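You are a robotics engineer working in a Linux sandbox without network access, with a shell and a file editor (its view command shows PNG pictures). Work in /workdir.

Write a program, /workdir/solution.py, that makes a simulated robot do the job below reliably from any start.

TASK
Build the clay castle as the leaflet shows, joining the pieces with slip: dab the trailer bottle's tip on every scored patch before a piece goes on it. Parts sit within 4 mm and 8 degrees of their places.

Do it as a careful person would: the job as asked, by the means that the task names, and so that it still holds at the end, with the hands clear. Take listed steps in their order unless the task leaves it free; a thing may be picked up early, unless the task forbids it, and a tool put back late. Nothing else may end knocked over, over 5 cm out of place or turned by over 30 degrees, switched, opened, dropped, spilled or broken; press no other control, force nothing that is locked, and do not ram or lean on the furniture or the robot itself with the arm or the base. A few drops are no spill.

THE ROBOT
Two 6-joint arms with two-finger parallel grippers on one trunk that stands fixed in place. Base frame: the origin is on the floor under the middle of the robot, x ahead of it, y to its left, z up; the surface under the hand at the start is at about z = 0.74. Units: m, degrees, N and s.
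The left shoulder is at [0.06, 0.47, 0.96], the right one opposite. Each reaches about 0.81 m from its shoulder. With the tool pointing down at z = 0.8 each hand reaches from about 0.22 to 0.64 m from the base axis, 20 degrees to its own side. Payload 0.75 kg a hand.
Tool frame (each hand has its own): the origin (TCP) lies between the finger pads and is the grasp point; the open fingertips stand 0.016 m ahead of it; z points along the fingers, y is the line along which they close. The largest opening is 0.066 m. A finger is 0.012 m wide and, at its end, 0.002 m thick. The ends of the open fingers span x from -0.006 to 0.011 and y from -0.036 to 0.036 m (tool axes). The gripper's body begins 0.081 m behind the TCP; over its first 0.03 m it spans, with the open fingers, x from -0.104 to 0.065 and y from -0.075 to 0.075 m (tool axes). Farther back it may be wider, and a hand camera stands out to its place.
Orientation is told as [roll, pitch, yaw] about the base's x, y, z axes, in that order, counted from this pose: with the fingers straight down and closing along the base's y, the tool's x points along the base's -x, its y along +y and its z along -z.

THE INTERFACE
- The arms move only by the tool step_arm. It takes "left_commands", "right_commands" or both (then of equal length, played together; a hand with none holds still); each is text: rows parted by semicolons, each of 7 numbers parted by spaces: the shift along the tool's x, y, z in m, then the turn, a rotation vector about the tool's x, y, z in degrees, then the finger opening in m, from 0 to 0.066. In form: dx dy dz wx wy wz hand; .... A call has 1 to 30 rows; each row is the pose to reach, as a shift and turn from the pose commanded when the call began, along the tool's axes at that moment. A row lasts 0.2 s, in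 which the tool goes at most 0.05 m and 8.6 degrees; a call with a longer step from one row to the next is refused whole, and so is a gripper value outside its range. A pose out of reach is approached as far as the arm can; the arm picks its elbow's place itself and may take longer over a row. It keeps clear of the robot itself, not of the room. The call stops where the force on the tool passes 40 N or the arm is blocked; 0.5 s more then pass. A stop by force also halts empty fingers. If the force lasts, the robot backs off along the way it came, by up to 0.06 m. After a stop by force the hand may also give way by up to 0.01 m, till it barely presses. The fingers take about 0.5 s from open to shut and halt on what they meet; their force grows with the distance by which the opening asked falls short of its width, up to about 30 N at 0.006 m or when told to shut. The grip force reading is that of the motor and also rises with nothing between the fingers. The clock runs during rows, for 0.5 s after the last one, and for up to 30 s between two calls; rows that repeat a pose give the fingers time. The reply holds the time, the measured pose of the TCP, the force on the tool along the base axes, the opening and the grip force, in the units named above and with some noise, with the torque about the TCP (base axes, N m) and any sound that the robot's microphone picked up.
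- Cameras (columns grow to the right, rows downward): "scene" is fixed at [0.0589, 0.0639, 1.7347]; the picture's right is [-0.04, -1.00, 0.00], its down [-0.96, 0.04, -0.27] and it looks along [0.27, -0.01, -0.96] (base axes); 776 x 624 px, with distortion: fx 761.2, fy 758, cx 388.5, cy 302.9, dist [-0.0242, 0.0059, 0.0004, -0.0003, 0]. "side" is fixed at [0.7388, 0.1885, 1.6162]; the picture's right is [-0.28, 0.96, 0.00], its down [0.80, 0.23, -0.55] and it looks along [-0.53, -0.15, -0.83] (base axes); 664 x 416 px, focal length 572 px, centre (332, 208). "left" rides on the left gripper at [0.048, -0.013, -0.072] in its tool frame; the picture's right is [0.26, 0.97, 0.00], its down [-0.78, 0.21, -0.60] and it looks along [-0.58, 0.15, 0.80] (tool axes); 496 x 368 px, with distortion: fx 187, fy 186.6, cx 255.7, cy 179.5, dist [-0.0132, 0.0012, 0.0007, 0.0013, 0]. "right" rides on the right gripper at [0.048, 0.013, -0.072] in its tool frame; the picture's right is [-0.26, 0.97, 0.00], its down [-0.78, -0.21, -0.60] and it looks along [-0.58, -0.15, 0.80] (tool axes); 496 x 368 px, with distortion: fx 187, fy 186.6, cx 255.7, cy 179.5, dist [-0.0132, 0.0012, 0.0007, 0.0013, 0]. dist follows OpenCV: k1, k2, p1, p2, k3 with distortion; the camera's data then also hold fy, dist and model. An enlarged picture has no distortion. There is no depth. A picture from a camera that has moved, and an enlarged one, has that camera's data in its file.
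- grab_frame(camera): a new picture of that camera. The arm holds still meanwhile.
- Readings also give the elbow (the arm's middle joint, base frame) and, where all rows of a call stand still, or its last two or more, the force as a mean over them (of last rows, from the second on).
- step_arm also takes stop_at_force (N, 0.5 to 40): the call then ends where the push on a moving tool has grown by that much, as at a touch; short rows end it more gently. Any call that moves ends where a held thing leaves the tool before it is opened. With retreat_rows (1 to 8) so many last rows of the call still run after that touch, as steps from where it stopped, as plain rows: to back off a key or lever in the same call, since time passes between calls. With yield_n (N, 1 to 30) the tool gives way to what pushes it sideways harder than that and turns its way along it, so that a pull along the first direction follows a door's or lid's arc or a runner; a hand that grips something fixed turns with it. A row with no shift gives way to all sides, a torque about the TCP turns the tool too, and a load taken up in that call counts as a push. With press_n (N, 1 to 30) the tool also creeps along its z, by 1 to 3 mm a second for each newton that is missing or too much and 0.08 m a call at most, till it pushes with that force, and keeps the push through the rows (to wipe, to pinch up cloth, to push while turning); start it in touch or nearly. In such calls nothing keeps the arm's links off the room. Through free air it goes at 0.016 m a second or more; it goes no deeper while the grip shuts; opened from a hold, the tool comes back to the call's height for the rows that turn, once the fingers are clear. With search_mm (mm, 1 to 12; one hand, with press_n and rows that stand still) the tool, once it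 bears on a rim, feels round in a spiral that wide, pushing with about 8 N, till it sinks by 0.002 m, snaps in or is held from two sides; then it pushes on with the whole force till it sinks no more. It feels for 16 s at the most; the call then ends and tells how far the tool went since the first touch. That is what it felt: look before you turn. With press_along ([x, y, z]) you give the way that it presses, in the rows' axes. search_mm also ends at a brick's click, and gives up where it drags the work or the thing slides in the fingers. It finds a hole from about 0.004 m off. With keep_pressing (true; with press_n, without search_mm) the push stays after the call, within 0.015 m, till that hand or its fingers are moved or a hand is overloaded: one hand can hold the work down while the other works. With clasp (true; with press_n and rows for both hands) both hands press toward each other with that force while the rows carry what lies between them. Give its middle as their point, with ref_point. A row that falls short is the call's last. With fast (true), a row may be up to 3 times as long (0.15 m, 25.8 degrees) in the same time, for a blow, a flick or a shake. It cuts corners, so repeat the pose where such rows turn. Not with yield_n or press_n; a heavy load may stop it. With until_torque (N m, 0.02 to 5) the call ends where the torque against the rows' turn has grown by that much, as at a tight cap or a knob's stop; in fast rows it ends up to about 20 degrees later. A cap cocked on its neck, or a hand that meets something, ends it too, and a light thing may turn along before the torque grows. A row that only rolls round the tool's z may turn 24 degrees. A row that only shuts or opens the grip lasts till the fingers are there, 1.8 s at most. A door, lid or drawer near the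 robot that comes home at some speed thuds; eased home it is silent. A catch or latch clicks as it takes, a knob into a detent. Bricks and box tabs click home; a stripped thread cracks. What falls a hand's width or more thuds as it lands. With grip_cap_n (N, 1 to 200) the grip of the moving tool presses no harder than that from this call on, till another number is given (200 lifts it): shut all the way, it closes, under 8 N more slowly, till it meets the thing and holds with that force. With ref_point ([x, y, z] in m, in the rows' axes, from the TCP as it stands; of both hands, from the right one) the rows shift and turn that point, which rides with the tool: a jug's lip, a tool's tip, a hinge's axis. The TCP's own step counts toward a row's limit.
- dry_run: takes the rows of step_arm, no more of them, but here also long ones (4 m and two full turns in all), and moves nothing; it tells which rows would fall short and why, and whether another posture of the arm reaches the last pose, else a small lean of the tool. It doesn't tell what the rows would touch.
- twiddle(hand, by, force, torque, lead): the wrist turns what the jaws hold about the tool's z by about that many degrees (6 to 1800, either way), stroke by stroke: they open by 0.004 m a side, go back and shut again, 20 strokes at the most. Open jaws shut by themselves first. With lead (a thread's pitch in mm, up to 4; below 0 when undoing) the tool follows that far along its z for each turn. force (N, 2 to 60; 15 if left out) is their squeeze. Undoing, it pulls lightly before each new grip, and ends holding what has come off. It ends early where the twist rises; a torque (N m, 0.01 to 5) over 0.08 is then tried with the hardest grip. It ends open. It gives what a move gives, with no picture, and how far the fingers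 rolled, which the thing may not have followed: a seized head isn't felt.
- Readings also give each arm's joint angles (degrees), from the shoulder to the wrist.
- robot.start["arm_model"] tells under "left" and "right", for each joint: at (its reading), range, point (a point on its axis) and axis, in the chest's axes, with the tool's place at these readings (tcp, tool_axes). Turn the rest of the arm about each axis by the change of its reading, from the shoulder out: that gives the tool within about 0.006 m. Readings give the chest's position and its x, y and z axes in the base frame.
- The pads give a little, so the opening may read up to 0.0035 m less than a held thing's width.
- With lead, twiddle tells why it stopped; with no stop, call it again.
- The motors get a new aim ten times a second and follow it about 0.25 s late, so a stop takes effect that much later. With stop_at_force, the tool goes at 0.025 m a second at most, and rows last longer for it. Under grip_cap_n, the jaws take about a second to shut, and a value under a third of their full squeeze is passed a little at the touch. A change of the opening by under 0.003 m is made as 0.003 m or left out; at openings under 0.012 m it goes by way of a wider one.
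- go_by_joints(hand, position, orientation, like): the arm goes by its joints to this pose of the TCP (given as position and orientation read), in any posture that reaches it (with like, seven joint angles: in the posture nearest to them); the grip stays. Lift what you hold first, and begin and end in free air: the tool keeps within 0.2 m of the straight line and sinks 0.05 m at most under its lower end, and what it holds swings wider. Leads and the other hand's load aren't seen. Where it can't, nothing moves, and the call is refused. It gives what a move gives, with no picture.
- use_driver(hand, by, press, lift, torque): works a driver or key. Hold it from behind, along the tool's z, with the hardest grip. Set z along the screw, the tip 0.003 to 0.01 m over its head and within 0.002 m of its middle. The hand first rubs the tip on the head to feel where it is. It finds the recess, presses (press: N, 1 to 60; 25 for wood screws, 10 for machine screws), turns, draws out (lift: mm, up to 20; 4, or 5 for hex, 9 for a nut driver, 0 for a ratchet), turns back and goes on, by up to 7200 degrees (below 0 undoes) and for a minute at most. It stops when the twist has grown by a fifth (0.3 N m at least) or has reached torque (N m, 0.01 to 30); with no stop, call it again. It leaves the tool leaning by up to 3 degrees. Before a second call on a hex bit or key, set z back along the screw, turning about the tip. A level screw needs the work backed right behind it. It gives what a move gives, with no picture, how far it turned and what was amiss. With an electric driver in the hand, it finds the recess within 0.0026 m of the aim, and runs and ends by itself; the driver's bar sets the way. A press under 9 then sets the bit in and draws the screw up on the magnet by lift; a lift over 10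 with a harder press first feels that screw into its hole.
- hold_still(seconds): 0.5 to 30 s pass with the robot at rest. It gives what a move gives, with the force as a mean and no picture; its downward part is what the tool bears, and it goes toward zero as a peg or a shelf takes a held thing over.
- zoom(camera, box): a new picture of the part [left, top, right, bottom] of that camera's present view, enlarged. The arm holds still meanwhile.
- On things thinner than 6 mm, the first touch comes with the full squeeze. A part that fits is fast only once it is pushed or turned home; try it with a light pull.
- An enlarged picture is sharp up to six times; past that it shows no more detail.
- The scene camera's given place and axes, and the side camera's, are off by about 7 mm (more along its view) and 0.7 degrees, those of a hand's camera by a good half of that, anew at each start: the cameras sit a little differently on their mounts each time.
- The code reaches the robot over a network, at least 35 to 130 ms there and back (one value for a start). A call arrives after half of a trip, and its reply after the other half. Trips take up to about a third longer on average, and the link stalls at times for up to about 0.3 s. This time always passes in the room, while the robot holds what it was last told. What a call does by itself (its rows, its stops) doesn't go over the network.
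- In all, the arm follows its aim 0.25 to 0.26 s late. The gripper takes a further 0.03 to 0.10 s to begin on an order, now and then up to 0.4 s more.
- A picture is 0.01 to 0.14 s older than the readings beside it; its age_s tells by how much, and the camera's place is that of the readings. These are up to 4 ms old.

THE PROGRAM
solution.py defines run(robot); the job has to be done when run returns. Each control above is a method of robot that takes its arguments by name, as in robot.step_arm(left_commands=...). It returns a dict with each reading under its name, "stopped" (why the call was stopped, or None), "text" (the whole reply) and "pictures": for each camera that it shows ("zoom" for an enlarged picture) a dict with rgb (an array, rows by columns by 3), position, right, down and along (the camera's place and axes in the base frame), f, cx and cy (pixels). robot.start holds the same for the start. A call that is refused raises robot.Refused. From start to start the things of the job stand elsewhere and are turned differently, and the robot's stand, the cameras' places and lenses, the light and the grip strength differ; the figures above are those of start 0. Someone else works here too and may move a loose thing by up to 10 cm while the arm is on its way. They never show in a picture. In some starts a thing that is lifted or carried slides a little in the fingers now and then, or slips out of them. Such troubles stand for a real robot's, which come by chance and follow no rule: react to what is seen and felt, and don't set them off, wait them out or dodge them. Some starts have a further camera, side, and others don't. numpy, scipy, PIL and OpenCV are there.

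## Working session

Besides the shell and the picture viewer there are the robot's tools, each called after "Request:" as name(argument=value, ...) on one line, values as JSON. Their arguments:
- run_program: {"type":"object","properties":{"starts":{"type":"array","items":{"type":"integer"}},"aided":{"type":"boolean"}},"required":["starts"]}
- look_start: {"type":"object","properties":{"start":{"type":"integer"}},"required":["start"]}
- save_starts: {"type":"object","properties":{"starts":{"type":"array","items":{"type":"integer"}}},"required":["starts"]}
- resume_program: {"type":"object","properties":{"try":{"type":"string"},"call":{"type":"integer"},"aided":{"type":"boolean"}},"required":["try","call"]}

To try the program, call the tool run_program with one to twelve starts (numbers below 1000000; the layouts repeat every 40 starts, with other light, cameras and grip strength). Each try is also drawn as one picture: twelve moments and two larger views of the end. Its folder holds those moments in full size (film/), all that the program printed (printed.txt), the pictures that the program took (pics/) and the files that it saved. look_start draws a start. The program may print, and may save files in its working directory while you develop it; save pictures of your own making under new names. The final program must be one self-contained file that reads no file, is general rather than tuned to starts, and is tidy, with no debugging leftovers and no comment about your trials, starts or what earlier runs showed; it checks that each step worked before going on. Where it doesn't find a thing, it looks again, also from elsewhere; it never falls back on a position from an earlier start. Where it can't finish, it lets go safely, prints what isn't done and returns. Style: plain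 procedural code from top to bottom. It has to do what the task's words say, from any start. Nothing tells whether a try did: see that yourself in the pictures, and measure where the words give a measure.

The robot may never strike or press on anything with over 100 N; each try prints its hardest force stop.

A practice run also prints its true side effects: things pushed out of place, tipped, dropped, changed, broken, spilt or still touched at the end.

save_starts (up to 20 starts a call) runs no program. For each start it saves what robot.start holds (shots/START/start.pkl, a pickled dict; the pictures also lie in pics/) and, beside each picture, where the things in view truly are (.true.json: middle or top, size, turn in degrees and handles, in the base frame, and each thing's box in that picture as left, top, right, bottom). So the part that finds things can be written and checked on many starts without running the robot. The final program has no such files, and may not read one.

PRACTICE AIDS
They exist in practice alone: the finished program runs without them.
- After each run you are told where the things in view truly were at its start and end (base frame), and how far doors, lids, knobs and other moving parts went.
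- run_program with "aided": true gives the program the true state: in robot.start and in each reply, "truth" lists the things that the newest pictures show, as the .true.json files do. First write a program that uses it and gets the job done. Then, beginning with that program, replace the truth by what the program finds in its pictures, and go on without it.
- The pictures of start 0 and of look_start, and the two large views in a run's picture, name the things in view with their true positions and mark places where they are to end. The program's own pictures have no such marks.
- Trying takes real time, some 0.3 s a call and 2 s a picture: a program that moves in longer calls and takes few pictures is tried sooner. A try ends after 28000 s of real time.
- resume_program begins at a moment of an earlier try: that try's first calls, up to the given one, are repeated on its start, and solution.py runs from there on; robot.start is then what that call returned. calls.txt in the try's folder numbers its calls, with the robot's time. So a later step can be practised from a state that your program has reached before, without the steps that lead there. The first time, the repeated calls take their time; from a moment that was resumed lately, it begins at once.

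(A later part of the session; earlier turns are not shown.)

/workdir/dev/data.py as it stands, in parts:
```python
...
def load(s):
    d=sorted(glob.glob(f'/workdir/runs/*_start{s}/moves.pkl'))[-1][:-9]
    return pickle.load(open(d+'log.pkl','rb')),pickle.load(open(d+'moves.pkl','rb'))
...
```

```bash
cd /workdir; cat > /tmp/t14.py <<'EOF'
import pickle,glob,numpy as np
np.set_printoptions(precision=2,suppress=True,linewidth=200)
n=sorted(glob.glob('runs/*'))[-1][:8]
for f in glob.glob(n+'*/log.pkl'):
    L=pickle.load(open(f,'rb'));print(f,'play',L[-1][3])
    for tag in dict.fromkeys(l[0] for l in L):
        E=np.array([l[1] for l in L if l[0]==tag]);Q=np.array([l[2]*l[4] for l in L if l[0]==tag])
        print('%-8s'%tag,'xy rms %.2f max %.2f z rms %.2f rot %.2f'%(np.sqrt((E[:,:2]**2).sum(1).mean())*1e3,np.hypot(*E[:,:2].T).max()*1e3,np.sqrt((E[:,2]**2).mean())*1e3,np.sqrt((E[:,3:]**2).sum(1).mean())*57.3),'over',Q.mean(0),Q.std(0))
EOF
python3 /tmp/t14.py
```

```text
runs/021_start47/log.pkl play [0.77 1.   0.61 0.43 0.4  0.4 ]
far      xy rms 2.29 max 3.61 z rms 1.24 rot 0.40 over [ 0.09  0.29  0.61 -0.06 -0.19  0.02] [0.03 0.31 0.53 0.12 0.49 0.08]
fix1     xy rms 1.33 max 1.82 z rms 1.32 rot 0.29 over [0.03 0.11 0.35 0.03 0.29 0.28] [0.11 0.17 0.38 0.22 0.29 0.15]
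fix2     xy rms 1.35 max 1.92 z rms 0.37 rot 0.35 over [-0.02 -0.11 -0.06  0.21  0.05 -0.03] [0.06 0.15 0.25 0.09 0.21 0.21]
down1    xy rms 0.89 max 1.30 z rms 1.14 rot 0.31 over [ 0.03 -0.14  0.24  0.04  0.27  0.08] [0.07 0.15 0.28 0.16 0.18 0.12]
down2    xy rms 0.84 max 1.40 z rms 1.31 rot 0.30 over [ 0.02  0.11 -0.27  0.01 -0.23  0.09] [0.13 0.15 0.14 0.16 0.12 0.17]
down3    xy rms 0.95 max 1.97 z rms 0.55 rot 0.30 over [ 0.02  0.03 -0.06  0.06 -0.01  0.07] [0.09 0.16 0.27 0.13 0.29 0.19]
side     xy rms 0.97 max 1.51 z rms 1.38 rot 0.35 over [ 0.04  0.03 -0.01  0.08 -0.02  0.12] [0.1  0.17 0.25 0.21 0.2  0.2 ]
sidefix  xy rms 0.99 max 1.73 z rms 0.72 rot 0.34 over [0.   0.09 0.09 0.13 0.13 0.09] [0.09 0.09 0.16 0.18 0.22 0.19]
creep0   xy rms 1.29 max 2.12 z rms 1.64 rot 0.49 over [-0.    0.04  0.07  0.05  0.34  0.1 ] [0.06 0.24 0.25 0.17 0.26 0.16]
creep1   xy rms 0.96 max 1.63 z rms 1.24 rot 0.42 over [ 0.06  0.05 -0.01  0.14  0.07  0.1 ] [0.09 0.19 0.18 0.22 0.27 0.22]
creep2   xy rms 0.85 max 1.29 z rms 1.51 rot 0.43 over [0.02 0.08 0.   0.19 0.08 0.17] [0.1  0.13 0.14 0.23 0.25 0.23]
up       xy rms 1.47 max 2.52 z rms 1.02 rot 0.39 over [ 0.04  0.1  -0.21  0.12  0.02  0.1 ] [0.08 0.14 0.38 0.19 0.32 0.13]
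up2      xy rms 1.23 max 1.65 z rms 0.43 rot 0.33 over [-0.03  0.04 -0.01  0.04 -0.08 -0.02] [0.12 0.17 0.2  0.09 0.15 0.18]
runs/021_start3/log.pkl play [0.96 1.12 0.78 0.4  0.63 0.89]
far      xy rms 3.23 max 4.34 z rms 2.27 rot 0.56 over [ 0.16  0.   -0.04 -0.02 -0.46  0.11] [0.13 0.32 0.41 0.05 0.21 0.26]
fix1     xy rms 2.27 max 3.67 z rms 1.67 rot 0.38 over [ 0.1  -0.05  0.12  0.09  0.01  0.21] [0.2  0.08 0.37 0.22 0.14 0.19]
fix2     xy rms 2.16 max 3.61 z rms 1.15 rot 0.42 over [-0.    0.16  0.2   0.17  0.27  0.03] [0.25 0.13 0.21 0.1  0.22 0.22]
down1    xy rms 1.22 max 1.80 z rms 1.12 rot 0.31 over [-0.03 -0.06  0.01  0.1  -0.05  0.1 ] [0.09 0.18 0.29 0.14 0.32 0.12]
down2    xy rms 1.13 max 1.94 z rms 0.84 rot 0.24 over [-0.02  0.03 -0.01  0.07  0.12  0.04] [0.1  0.11 0.25 0.11 0.22 0.13]
down3    xy rms 1.06 max 1.75 z rms 1.02 rot 0.35 over [ 0.03 -0.06  0.02  0.02 -0.06  0.17] [0.08 0.25 0.42 0.17 0.35 0.25]
side     xy rms 1.28 max 2.42 z rms 1.52 rot 0.47 over [0.01 0.02 0.03 0.12 0.14 0.08] [0.11 0.16 0.28 0.16 0.31 0.21]
sidefix  xy rms 1.58 max 3.34 z rms 1.47 rot 0.51 over [0.02 0.07 0.15 0.05 0.25 0.08] [0.13 0.17 0.3  0.13 0.35 0.27]
creep0   xy rms 1.37 max 2.46 z rms 1.51 rot 0.51 over [0.03 0.12 0.07 0.1  0.1  0.15] [0.1  0.22 0.4  0.2  0.34 0.21]
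creep1   xy rms 1.31 max 3.11 z rms 2.08 rot 0.39 over [ 0.02 -0.04  0.01  0.03 -0.03  0.1 ] [0.05 0.23 0.46 0.1  0.23 0.2 ]
creep2   xy rms 1.43 max 2.60 z rms 1.79 rot 0.40 over [0.01 0.1  0.16 0.07 0.2  0.04] [0.08 0.11 0.33 0.18 0.22 0.19]
up       xy rms 1.50 max 2.73 z rms 1.03 rot 0.38 over [ 0.01 -0.05  0.11  0.03  0.21  0.18] [0.1  0.19 0.32 0.14 0.24 0.19]
up2      xy rms 1.55 max 3.23 z rms 1.94 rot 0.27 over [ 0.03  0.12 -0.28 -0.05 -0.17 -0.01] [0.08 0.26 0.62 0.12 0.45 0.2 ]
```

```bash
cd /workdir; ls; ls dev runs; wc -l dev/*.py
```

```text
dev
mont.py
pics
runs
shots
show.py
solution.py
start0
truth_all.json
dev:
cams.pkl
data.py
dbg.py
e1.py
e10.py
e2.py
e3.py
e4.py
e5.py
e6.py
e7.py
e8.py
e9.py
k0.py
p1_shapes.py
p2_vision.py
p3_survey.py
p4_arm.py
refine.py
x1.py

runs:
003_start3
004_start3
005_start3
006_start3
007_start3
008_start3
009_start19
009_start35
009_start4
009_start9
010_start3
011_start3
012_start0
012_start11
012_start12
012_start16
012_start2
012_start20
012_start22
012_start24
012_start27
012_start28
012_start6
012_start8
013_start3
014_start3
015_start3
016_start3
017_start123
017_start163
017_start203
017_start243
017_start283
017_start3
017_start323
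017_start363
017_start43
017_start83
018_start83
019_start83
020_start163
021_start3
021_start47
   15 dev/data.py
   31 dev/dbg.py
   20 dev/e1.py
   45 dev/e10.py
   28 dev/e2.py
   28 dev/e3.py
   49 dev/e4.py
   24 dev/e5.py
   42 dev/e6.py
   35 dev/e7.py
   50 dev/e8.py
   21 dev/e9.py
   88 dev/k0.py
  199 dev/p1_shapes.py
  250 dev/p2_vision.py
  245 dev/p3_survey.py
  167 dev/p4_arm.py
   73 dev/refine.py
   15 dev/x1.py
 1425 total
```

```bash
cd /workdir; cat dev/p1_shapes.py dev/p2_vision.py
```

```text
"""Build the clay castle: find the pieces, dab slip on every scored patch, set each piece on it.

Every thing is a known solid whose edges are fitted to the pictures. The scene camera lays out
the table; the hand cameras correct the soft arms and guide each grip, dab and placing.
"""
import itertools
from types import SimpleNamespace as Record

import cv2
import numpy as np
from scipy.spatial import ConvexHull
from scipy.spatial.transform import Rotation

cv2.setNumThreads(1)
RNG = np.random.default_rng(0)
DEG = np.pi / 180
MM = 0.001
UP = np.array([0.0, 0.0, 1.0])
TABLE_Z = 0.739
BOARD_Z = 0.748


class Trouble(Exception):
    """A step did not work as planned."""


# ---------------------------------------------------------------- poses

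def pose(rotation=None, place=(0, 0, 0)):
    T = np.eye(4)
    if rotation is not None:
        T[:3, :3] = rotation
    T[:3, 3] = place
    return T


def inverse(T):
    return pose(T[:3, :3].T, -T[:3, :3].T @ T[:3, 3])


def apply(T, points):
    return np.asarray(points) @ T[:3, :3].T + T[:3, 3]


def shifted(T, shift):
    return pose(T[:3, :3], T[:3, 3] + shift)


def rot_x(a):
    return np.array([[1, 0, 0], [0, np.cos(a), -np.sin(a)], [0, np.sin(a), np.cos(a)]])


def rot_y(a):
    return np.array([[np.cos(a), 0, np.sin(a)], [0, 1, 0], [-np.sin(a), 0, np.cos(a)]])


def rot_z(a):
    return np.array([[np.cos(a), -np.sin(a), 0], [np.sin(a), np.cos(a), 0], [0, 0, 1]])


def rot_about(vector):
    return cv2.Rodrigues(np.asarray(vector, float))[0]


def rot_vector(R):
    return Rotation.from_matrix(R).as_rotvec()


def rot_between(a, b):
    """The smallest turn that takes direction a to direction b."""
    axis = np.cross(a, b)
    return rot_about(axis / max(np.linalg.norm(axis), 1e-12) * np.arctan2(np.linalg.norm(axis), a @ b))


def twisted(T, twist, pivot):
    """T shifted by twist[:3] and turned by twist[3:] about the pivot."""
    R = rot_about(twist[3:])
    return pose(R @ T[:3, :3], R @ (T[:3, 3] - pivot) + pivot + twist[:3])


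def twist_between(A, B):
    return np.r_[B[:3, 3] - A[:3, 3], rot_vector(B[:3, :3] @ A[:3, :3].T)]


def spread(shift_mm, turn_deg, axes=np.eye(3)):
    """Standard deviations of a twist along and about the given axes, as a 6 x 6 factor."""
    A = np.zeros((6, 6))
    A[:3, :3] = axes * (np.asarray(shift_mm) * MM)
    A[3:, 3:] = axes * (np.asarray(turn_deg) * DEG)
    return A


def tilt_of(T):
    return np.arccos(np.clip(T[2, 2], -1, 1))


# ---------------------------------------------------------------- solids (sizes in mm, origin under the middle)

def convex(points_mm):
    """A convex part: its corners, face planes, and edges with the two faces that meet there."""
    V = np.asarray(points_mm, float) * MM
    hull = ConvexHull(V)
    equations = hull.equations
    ends, faces = [], []
    for i, (triangle, neighbours) in enumerate(zip(hull.simplices, hull.neighbors)):
        for k, j in enumerate(neighbours):
            if j > i and equations[i, :3] @ equations[j, :3] < 0.9999:
                ends.append(V[np.delete(triangle, k)])
                faces.append(equations[[i, j]])
    faces = np.array(faces)
    planes = equations[np.unique(np.round(equations, 4) + 0.0, axis=0, return_index=True)[1]]
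    middle = (V.min(0) + V.max(0)) / 2
    return Record(corners=V, planes=planes, ends=np.array(ends), faces=faces, middle=middle,
                  sharp=(faces[:, 0, :3] * faces[:, 1, :3]).sum(1) < 0.8,
                  radius=np.linalg.norm(V - middle, axis=1).max())


def block(xs, ys, zs):
    return convex(list(itertools.product(xs, ys, zs)))


def lathed(profile, sides=24):
    angles = np.arange(sides) * 2 * np.pi / sides
    return convex([(r * np.cos(a), r * np.sin(a), z) for r, z in profile for a in angles])


def arch(x, half, foot, top):
    """The outline (x, z) of a round-topped opening."""
    bow = [(x + half * np.cos(a), top - half + half * np.sin(a)) for a in np.linspace(0, np.pi, 7)]
    return np.array([(x + half, foot)] + bow + [(x - half, foot)])


def solid(parts, openings=(), scored=(), turns=0):
    """openings pierce a wall; scored lists patches as (x, y, z, half x, half y); turns is the
    number of like positions in a full turn, 0 for a round thing."""
    ends, faces, sharp = [p.ends for p in parts], [p.faces for p in parts], [p.sharp for p in parts]
    for outline, side in itertools.product(openings, (-1, 1)):
        line = np.c_[outline[:, 0], np.full(len(outline), 4.8 * side), outline[:, 1]] * MM
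        ends.append(np.stack([line, np.roll(line, 1, 0)], 1))
        faces.append(np.tile([0, side, 0, -4.8 * MM], (len(line), 2, 1)))
        sharp.append(np.ones(len(line), bool))
    corners = np.vstack([p.corners for p in parts])
    pierced = np.arange(sum(len(e) for e in ends)) >= sum(len(p.ends) for p in parts)
    middle = (corners.min(0) + corners.max(0)) / 2
    return Record(parts=parts, ends=np.vstack(ends), faces=np.vstack(faces), sharp=np.concatenate(sharp),
                  corners=corners, pierced=pierced, middle=middle,
                  radius=np.linalg.norm(corners - middle, axis=1).max(),
                  height=corners[:, 2].max(), openings=openings, turns=turns,
                  scored=np.array(scored, float).reshape(-1, 5) * MM)


def floor_plate():
    outline = [(sx * (79 + 15.6 * np.cos(a)), sy * (24.1 + 15.6 * np.sin(a)))
               for sx in (-1, 1) for sy in (-1, 1) for a in np.linspace(0, np.pi / 2, 5)]
    return convex([(x, y, z) for x, y in outline for z in (0, 9.2)])


def wall(half_length):
    return [block((-half_length, half_length), (-4.8, 4.8), (0, 54.8))]


def bottle(z):
    return [lathed([(15, z + 56), (19.2, z + 61), (19.2, z + 133.4), (16.1, z + 137.7)]),
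            lathed([(11, z + 44), (11, z + 56)], 16), lathed([(1, z), (5, z + 44)], 12)]


SHAPES = {
    "floor": solid([floor_plate(), block((-14.6, 14.6), (-52.5, -39), (0, 5))], turns=1,
                   scored=[(0, 22, 10, 41, 4), (-37, 0, 10, 4, 14), (37, 0, 10, 4, 14), (-27.7, -22, 10, 13.5, 4),
                           (27.7, -22, 10, 13.5, 4), (-68.3, 0, 10, 12, 12), (68.3, 0, 10, 12, 12)]),
    "window wall": solid(wall(41.7), [arch(-17, 6.4, 20, 41.8), arch(17, 6.4, 20, 41.8)], [(0, 0, 55, 39, 3.5)], 2),
    "gate wall": solid(wall(41.7), [arch(0, 12, 0, 36)], [(0, 0, 55, 39, 3.5)], 2),
    "short wall": solid(wall(15.7), [arch(0, 3.9, 19.5, 41.4)], turns=2),
    "roof": solid([block((-43.7, 43.7), (-28.8, 28.8), (0, 8.7))]
                  + [block((31 * sx, 43.4 * sx), (15.8 * sy, 28.4 * sy), (8.7, 18.3))
                     for sx in (-1, 1) for sy in (-1, 1)], scored=[(0, 0, 9, 12, 12)], turns=2),
    "turret": solid([block((-14.7, 14.7), (-14.7, 14.7), (0, 27.8))], scored=[(0, 0, 28, 12, 12)], turns=4),
    "spire": solid([convex([(r * sx, r * sy, z) for r, z in ((18, 0), (18, 10), (0.6, 34))
                            for sx in (-1, 1) for sy in (-1, 1)])], turns=4),
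    "tower": solid([lathed([(17.9, 0), (17.9, 69.5)])], scored=[(0, 0, 70, 11, 11)]),
    "cone": solid([lathed([(22.1, 0), (22.1, 9.4), (1.2, 40.6)])]),
    "bottle": solid(bottle(0)),
    "stand": solid([lathed([(32.2, 0), (24.6, 76.2)])]),
    "bottle in stand": solid([lathed([(32.2, 0), (24.6, 76.2)])] + bottle(12)[:1]),
    "leaflet": solid([convex([(x, y + d, z) for x in (-210, 210) for y, z in ((0, 0), (134, 265)) for d in (0, 4)])]),
    "platform": solid([block((-300, 180), (-800, 800), (600, 840))]),
    "board": solid([block((-330, 330), (-117.4, 117.4), (0, 8))], turns=2),
}


def body(kind, T):
    return Record(kind=kind, shape=SHAPES[kind], T=T, flat=True, known=False)


def middle_of(thing):
    return apply(thing.T, thing.shape.middle)


PLATFORM = body("platform", np.eye(4))


# ---------------------------------------------------------------- pictures

def make_view(rgb, T, f, cx, cy):
    """An undistorted picture with its camera (T: right, down, along, place)."""
    return Record(rgb=rgb, T=T, f=f, centre=np.array([cx, cy]), size=np.array(rgb.shape[1::-1]),
                  channels=None, maps={})


def view_of(picture):
    rgb = picture["rgb"]
    f, cx, cy = picture["f"], picture["cx"], picture["cy"]
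    if picture.get("dist") is not None:
        lens = np.array([[f, 0, cx], [0, picture.get("fy", f), cy], [0, 0, 1]])
        ideal = np.array([[f, 0, cx], [0, f, cy], [0, 0, 1]])
        grid = cv2.initUndistortRectifyMap(lens, np.asarray(picture["dist"], float), None, ideal,
                                           rgb.shape[1::-1], cv2.CV_32FC1)
        rgb = cv2.remap(rgb, *grid, cv2.INTER_CUBIC, borderMode=cv2.BORDER_REPLICATE)
    axes = Rotation.from_matrix(np.c_[picture["right"], picture["down"], picture["along"]]).as_matrix()
    return make_view(rgb, pose(axes, picture["position"]), f, cx - 0.5, cy - 0.5)


def project(view, points):
    local = (np.asarray(points) - view.T[:3, 3]) @ view.T[:3, :3]
    return view.f * local[..., :2] / np.maximum(local[..., 2:], 1e-3) + view.centre


def onto_level(view, pixels, z):
    """Where the rays through these pixels meet the level z."""
    flat = (np.asarray(pixels, float) - view.centre) / view.f
    rays = np.concatenate([flat, np.ones_like(flat[..., :1])], -1) @ view.T[:3, :3].T
    return view.T[:3, 3] + rays * ((z - view.T[2, 3]) / rays[..., 2:])


def cropped(view, point, radius, pixel):
    """The part of a view within radius of a point, resampled to pixels of that size there."""
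    depth = (point - view.T[:3, 3]) @ view.T[:3, 2]
    scale = depth / pixel / view.f
    half = int(radius / pixel)
    offset = half - scale * project(view, point)
    reach = int(half / scale) + 4
    x0, y0 = np.clip(project(view, point).astype(int) - reach, 0, view.size - 1)
    part = view.rgb[y0:y0 + 2 * reach, x0:x0 + 2 * reach]
    if scale < 0.8:
        part = cv2.GaussianBlur(part, (0, 0), 0.35 / scale)
    warp = np.c_[np.eye(2) * scale, offset + scale * np.array([x0, y0])]
    rgb = cv2.warpAffine(part, warp, (2 * half, 2 * half), borderMode=cv2.BORDER_REPLICATE)
    return make_view(rgb, view.T, view.f * scale, *(view.centre * scale + offset))


def channels(view):
    """Brightness (thin dark score lines closed over) and two colour ratios, all logarithmic."""
    if view.channels is None:
        light = np.log(view.rgb.astype(np.float32) + 10)
        red, green, blue = light.transpose(2, 0, 1)
        bright = cv2.morphologyEx((red + green + blue) / 3, cv2.MORPH_CLOSE, np.ones((3, 3), np.uint8))
        view.channels = np.dstack([cv2.GaussianBlur(bright, (0, 0), 0.6),
                                   cv2.GaussianBlur(3.0 * (green - red), (0, 0), 0.9),
                                   cv2.GaussianBlur(1.5 * (blue - green), (0, 0), 0.9)])
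    return view.channels


def edge_maps(view, blur):
    """For eight directions of the normal, how surely an edge passes near each pixel (0 to 1)."""
    if 0 not in view.maps:
        gx = cv2.Sobel(channels(view), -1, 1, 0, scale=1 / 8)
        gy = cv2.Sobel(channels(view), -1, 0, 1, scale=1 / 8)
        a, b, total = (cv2.GaussianBlur(m.sum(2), (0, 0), 0.8) for m in (gx * gx - gy * gy, 2 * gx * gy,
                                                                       gx * gx + gy * gy))
        noise = 0.03 ** 2 + cv2.GaussianBlur(total, (0, 0), 3.0)
        view.maps[0] = [np.maximum(a * np.float32(np.cos(t)) + b * np.float32(np.sin(t)) - 0.5 * total, 0)
                        * 2 / (total + 0.6 * noise) for t in np.arange(8) * np.pi / 4]
    if blur not in view.maps:
        disc = cv2.getStructuringElement(cv2.MORPH_ELLIPSE, (2 * int(blur / 2) + 1,) * 2)
        maps = np.array([cv2.GaussianBlur(cv2.dilate(m, disc), (0, 0), blur / 2) for m in view.maps[0]])
        maps[:, [0, -1]] = maps[:, :, [0, -1]] = 0.1
        view.maps[blur] = maps
    return view.maps[blur]


def look_up(maps, layer, x, y):
    height, width = maps.shape[1:]
    x = np.clip(x + 0.5, 0, width - 1).astype(np.int32)
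    y = np.clip(y + 0.5, 0, height - 1).astype(np.int32)
    return maps.ravel()[(layer * height + y) * width + x]


# ---------------------------------------------------------------- fitting solids to pictures

def hidden(eye, points, things, margin=-0.3 * MM):
    """Which points lie behind or in these things, grown by the margin."""
    result = np.zeros(len(points), bool)
    for thing in things:
        back = inverse(thing.T)
        start, local = apply(back, eye), apply(back, points)
        rays = local - start
        lengths = (rays * rays).sum(1)
        for part in thing.shape.parts:
            along = np.clip(rays @ (part.middle - start) / lengths, 0, 1)
            miss = start + along[:, None] * rays - part.middle
            near = np.flatnonzero((miss * miss).sum(1) < (part.radius + abs(margin)) ** 2)
            if len(near):
                at_eye = part.planes[:, :3] @ start + part.planes[:, 3] - margin
                slope = rays[near] @ part.planes[:, :3].T + 1e-12
                cut = -at_eye / slope
                enter = np.where(slope < 0, cut, 0).max(1)
                leave = np.where(slope > 0, cut, 1).min(1)
                result[near[np.maximum(enter, 0) < np.minimum(leave, 1)]] = True
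    return result


def edge_points(view, thing, step, others=(), screens=(), plain=False):
    """Points about step pixels apart on the thing's visible edges, with the edges' normals in the picture.

    plain leaves out the openings and takes nothing as hidden but what faces away."""
    shape, eye = thing.shape, view.T[:3, 3]
    facing = shape.faces @ np.r_[apply(inverse(thing.T), eye), 1] > 0
    drawn = (facing[:, 0] != facing[:, 1]) | (facing[:, 0] & shape.sharp)
    ends = apply(thing.T, shape.ends[drawn & ~(shape.pierced & (plain or not thing.known))])
    depth = np.maximum((ends.mean(1) - eye) @ view.T[:3, 2], 0.04)
    sight = ends.mean(1) - eye
    across = np.cross(ends[:, 1] - ends[:, 0], sight / np.linalg.norm(sight, axis=1)[:, None])
    run = np.r_[0, np.cumsum(np.minimum(np.linalg.norm(across, axis=1) * view.f / depth, 2000))]
    marks = np.arange(step / 2, run[-1], step)
    edge = np.searchsorted(run, marks) - 1
    tangents = ends[edge, 1] - ends[edge, 0]
    points = ends[edge, 0] + tangents * ((marks - run[edge]) / np.diff(run)[edge])[:, None]
    pixels = project(view, points)
    keep = ((pixels > 4) & (pixels < view.size - 5)).all(1) & ((points - eye) @ view.T[:3, 2] > 0.02)
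    if not plain:
        keep[keep] = ~hidden(eye, points[keep], [thing] + [t for t in others if t is not thing])
        keep[keep] = ~hidden(eye, points[keep], screens, 1.2 * MM)
    points, pixels = points[keep], pixels[keep]
    way = project(view, points + 1e-3 * tangents[keep]) - pixels
    normals = way[:, ::-1] * [1, -1] / np.maximum(np.linalg.norm(way, axis=1), 1e-12)[:, None]
    return points, pixels, normals


def direction_layer(normals):
    return np.round(np.arctan2(normals[:, 1], normals[:, 0]) * 8 / np.pi).astype(np.int32) % 8


def pixel_flow(view, points, pivot):
    """How the points' pixels move with a twist about the pivot (n x 2 x 6)."""
    local = (points - view.T[:3, 3]) @ view.T[:3, :3]
    rows = view.T[:3, :2].T - (local[:, :2] / local[:, 2:])[:, :, None] * view.T[:3, 2]
    rows *= (view.f / local[:, 2])[:, None, None]
    return np.concatenate([rows, np.cross((points - pivot)[:, None], rows)], 2)


def search(view, pixels, normals, flow):
    """Random search for the deviation (in standard deviations) that puts most points on edges."""
    flow = flow.astype(np.float32)
    layer = direction_layer(normals)
    gains, axes = np.linalg.eigh(np.einsum("nik,nil->kl", flow, flow) / len(flow))
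    gains = np.sqrt(np.maximum(gains, 1e-9))
    cells = np.prod(np.maximum(gains / 1.2, 1))
    trials = RNG.standard_normal((int(np.clip(60 * cells, 300, 5000)), flow.shape[2])) * 1.3
    trials[0] = 0
    for blur, jitter in ((4, 3.0), (4, 1.5), (2, 0.9), (2, 0.5), (1, 0)):
        if blur > 2 and gains.max() < 1.5:
            continue
        z = trials.astype(np.float32)
        score = look_up(edge_maps(view, blur), layer, pixels[:, 0] + z @ flow[:, 0].T,
                        pixels[:, 1] + z @ flow[:, 1].T).mean(1) - 0.004 * (z * z).sum(1)
        best = trials[np.argsort(-score)[:25]]
        steps = RNG.standard_normal((400, len(gains))) * np.minimum(jitter / gains, 0.6) @ axes.T
        trials = np.vstack([best, np.repeat(best, 16, 0) + steps])
    return best[0]


def nearest_edges(view, pixels, normals, reach):
    """For each point the offset along its normal to the likeliest edge, and how clear that edge is."""
    offsets = np.arange(-reach - 1.5, reach + 1.6, 0.5, dtype=np.float32)
    line = (pixels[:, None] + offsets[:, None] * normals[:, None]).astype(np.float32)
    side = (normals[:, None, ::-1] * [1.3, -1.3]).astype(np.float32)
    profile = sum(cv2.remap(channels(view), line + k * side, None, cv2.INTER_LINEAR,
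                            borderMode=cv2.BORDER_REPLICATE) for k in (-1, 0, 1)) / 3
    slope = np.linalg.norm(profile[:, 2:] - profile[:, :-2], axis=2)
    left, mid, right = slope[:, :-2], slope[:, 1:-1], slope[:, 2:]
    clear = mid ** 2 / (mid ** 2 + 0.035 ** 2) * ((mid >= left) & (mid > right))
    liking = clear * np.sqrt(mid / (slope.max(1, keepdims=True) + 1e-6))
    pick = np.arange(len(pixels)), (liking * np.exp(-0.5 * (offsets[2:-2] / (0.7 * reach)) ** 2)).argmax(1)
    bend = np.minimum(left[pick] - 2 * mid[pick] + right[pick], -1e-6)
    return offsets[2:-2][pick[1]] + np.clip(0.25 * (left[pick] - right[pick]) / bend, -0.3, 0.3), clear[pick]


def freedom(things, factor, pivot=None):
    """Things that may be off together by a twist with this spread; things=None stands for the camera."""
    return Record(things=things, factor=factor, z=np.zeros(factor.shape[1]),
                  pivot=middle_of(things[0]) if pivot is None else pivot, covariance=None)


def fit(view, things, freedoms, screens=(), others=(), step=4.0, wide=True):
    """Move the camera and things within their freedoms till the things' edges lie on the picture's.

    screens and others only hide. Each thing gets seen (number of visible edge points) and
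    match (the share of them that lie on an edge); each freedom gets its remaining covariance."""
    solids = list(things) + list(others)
    origins = [[t.T for t in ([view] if f.things is None else f.things)] for f in freedoms]
    spans = np.cumsum([0] + [len(f.z) for f in freedoms])

    def place():
        for f, origin in zip(freedoms, origins):
            for thing, T in zip([view] if f.things is None else f.things, origin):
                thing.T = twisted(T, f.factor @ f.z, f.pivot)

    def gather(chosen):
        found = [edge_points(view, t, step, solids, screens) for t in chosen]
        owner = np.concatenate([np.full(len(p[0]), i) for i, p in enumerate(found)])
        return owner, *(np.vstack(a) for a in zip(*found))

    def flow_of(f, chosen, owner, points):
        moved = [f.things is None or any(t is m for m in f.things) for t in chosen]
        sign = -1.0 if f.things is None else 1.0
        return sign * np.array(moved)[owner, None, None] * (pixel_flow(view, points, f.pivot) @ f.factor)

    for f in freedoms if wide else ():
        chosen = things if f.things is None else f.things
        owner, points, pixels, normals = gather(chosen)
        if len(points) >= 12:
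            some = RNG.permutation(len(points))[:300]
            f.z = search(view, pixels[some], normals[some], flow_of(f, chosen, owner[some], points[some]))
            place()
    information = np.eye(spans[-1])
    for reach in (3.0, 2.5, 2.0, 1.5):
        owner, points, pixels, normals = gather(things)
        counts = np.bincount(owner, minlength=len(things))
        on_edge = np.zeros(len(points))
        if len(points) < 8:
            break
        offset, clear = nearest_edges(view, pixels, normals, reach)
        J = np.einsum("ni,nik->nk", normals, np.concatenate([flow_of(f, things, owner, points) for f in freedoms], 2))
        z, change = np.concatenate([f.z for f in freedoms]), np.zeros(spans[-1])
        trust = clear / 0.7 ** 2 / np.sqrt(1 + counts[owner] / 30)
        for _ in range(4):
            weight = trust / (1 + ((offset - J @ change) / (0.4 * reach)) ** 2) ** 2
            information = np.eye(len(z)) + J.T @ (J * weight[:, None])
            change = np.linalg.solve(information, J.T @ (weight * offset) - z)
        for f, a, b in zip(freedoms, spans, spans[1:]):
            f.z = (z + change)[a:b]
        place()
        on_edge = (np.abs(offset - J @ change) < 1.0) * np.minimum(clear / 0.6, 1)
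    covariance = np.linalg.inv(information)
    for f, a, b in zip(freedoms, spans, spans[1:]):
        f.covariance = f.factor @ covariance[a:b, a:b] @ f.factor.T
    for i, thing in enumerate(things):
        thing.seen, thing.match = counts[i], on_edge[owner == i].sum() / max(counts[i], 1)
    return on_edge.mean() if len(on_edge) else 0.0
```

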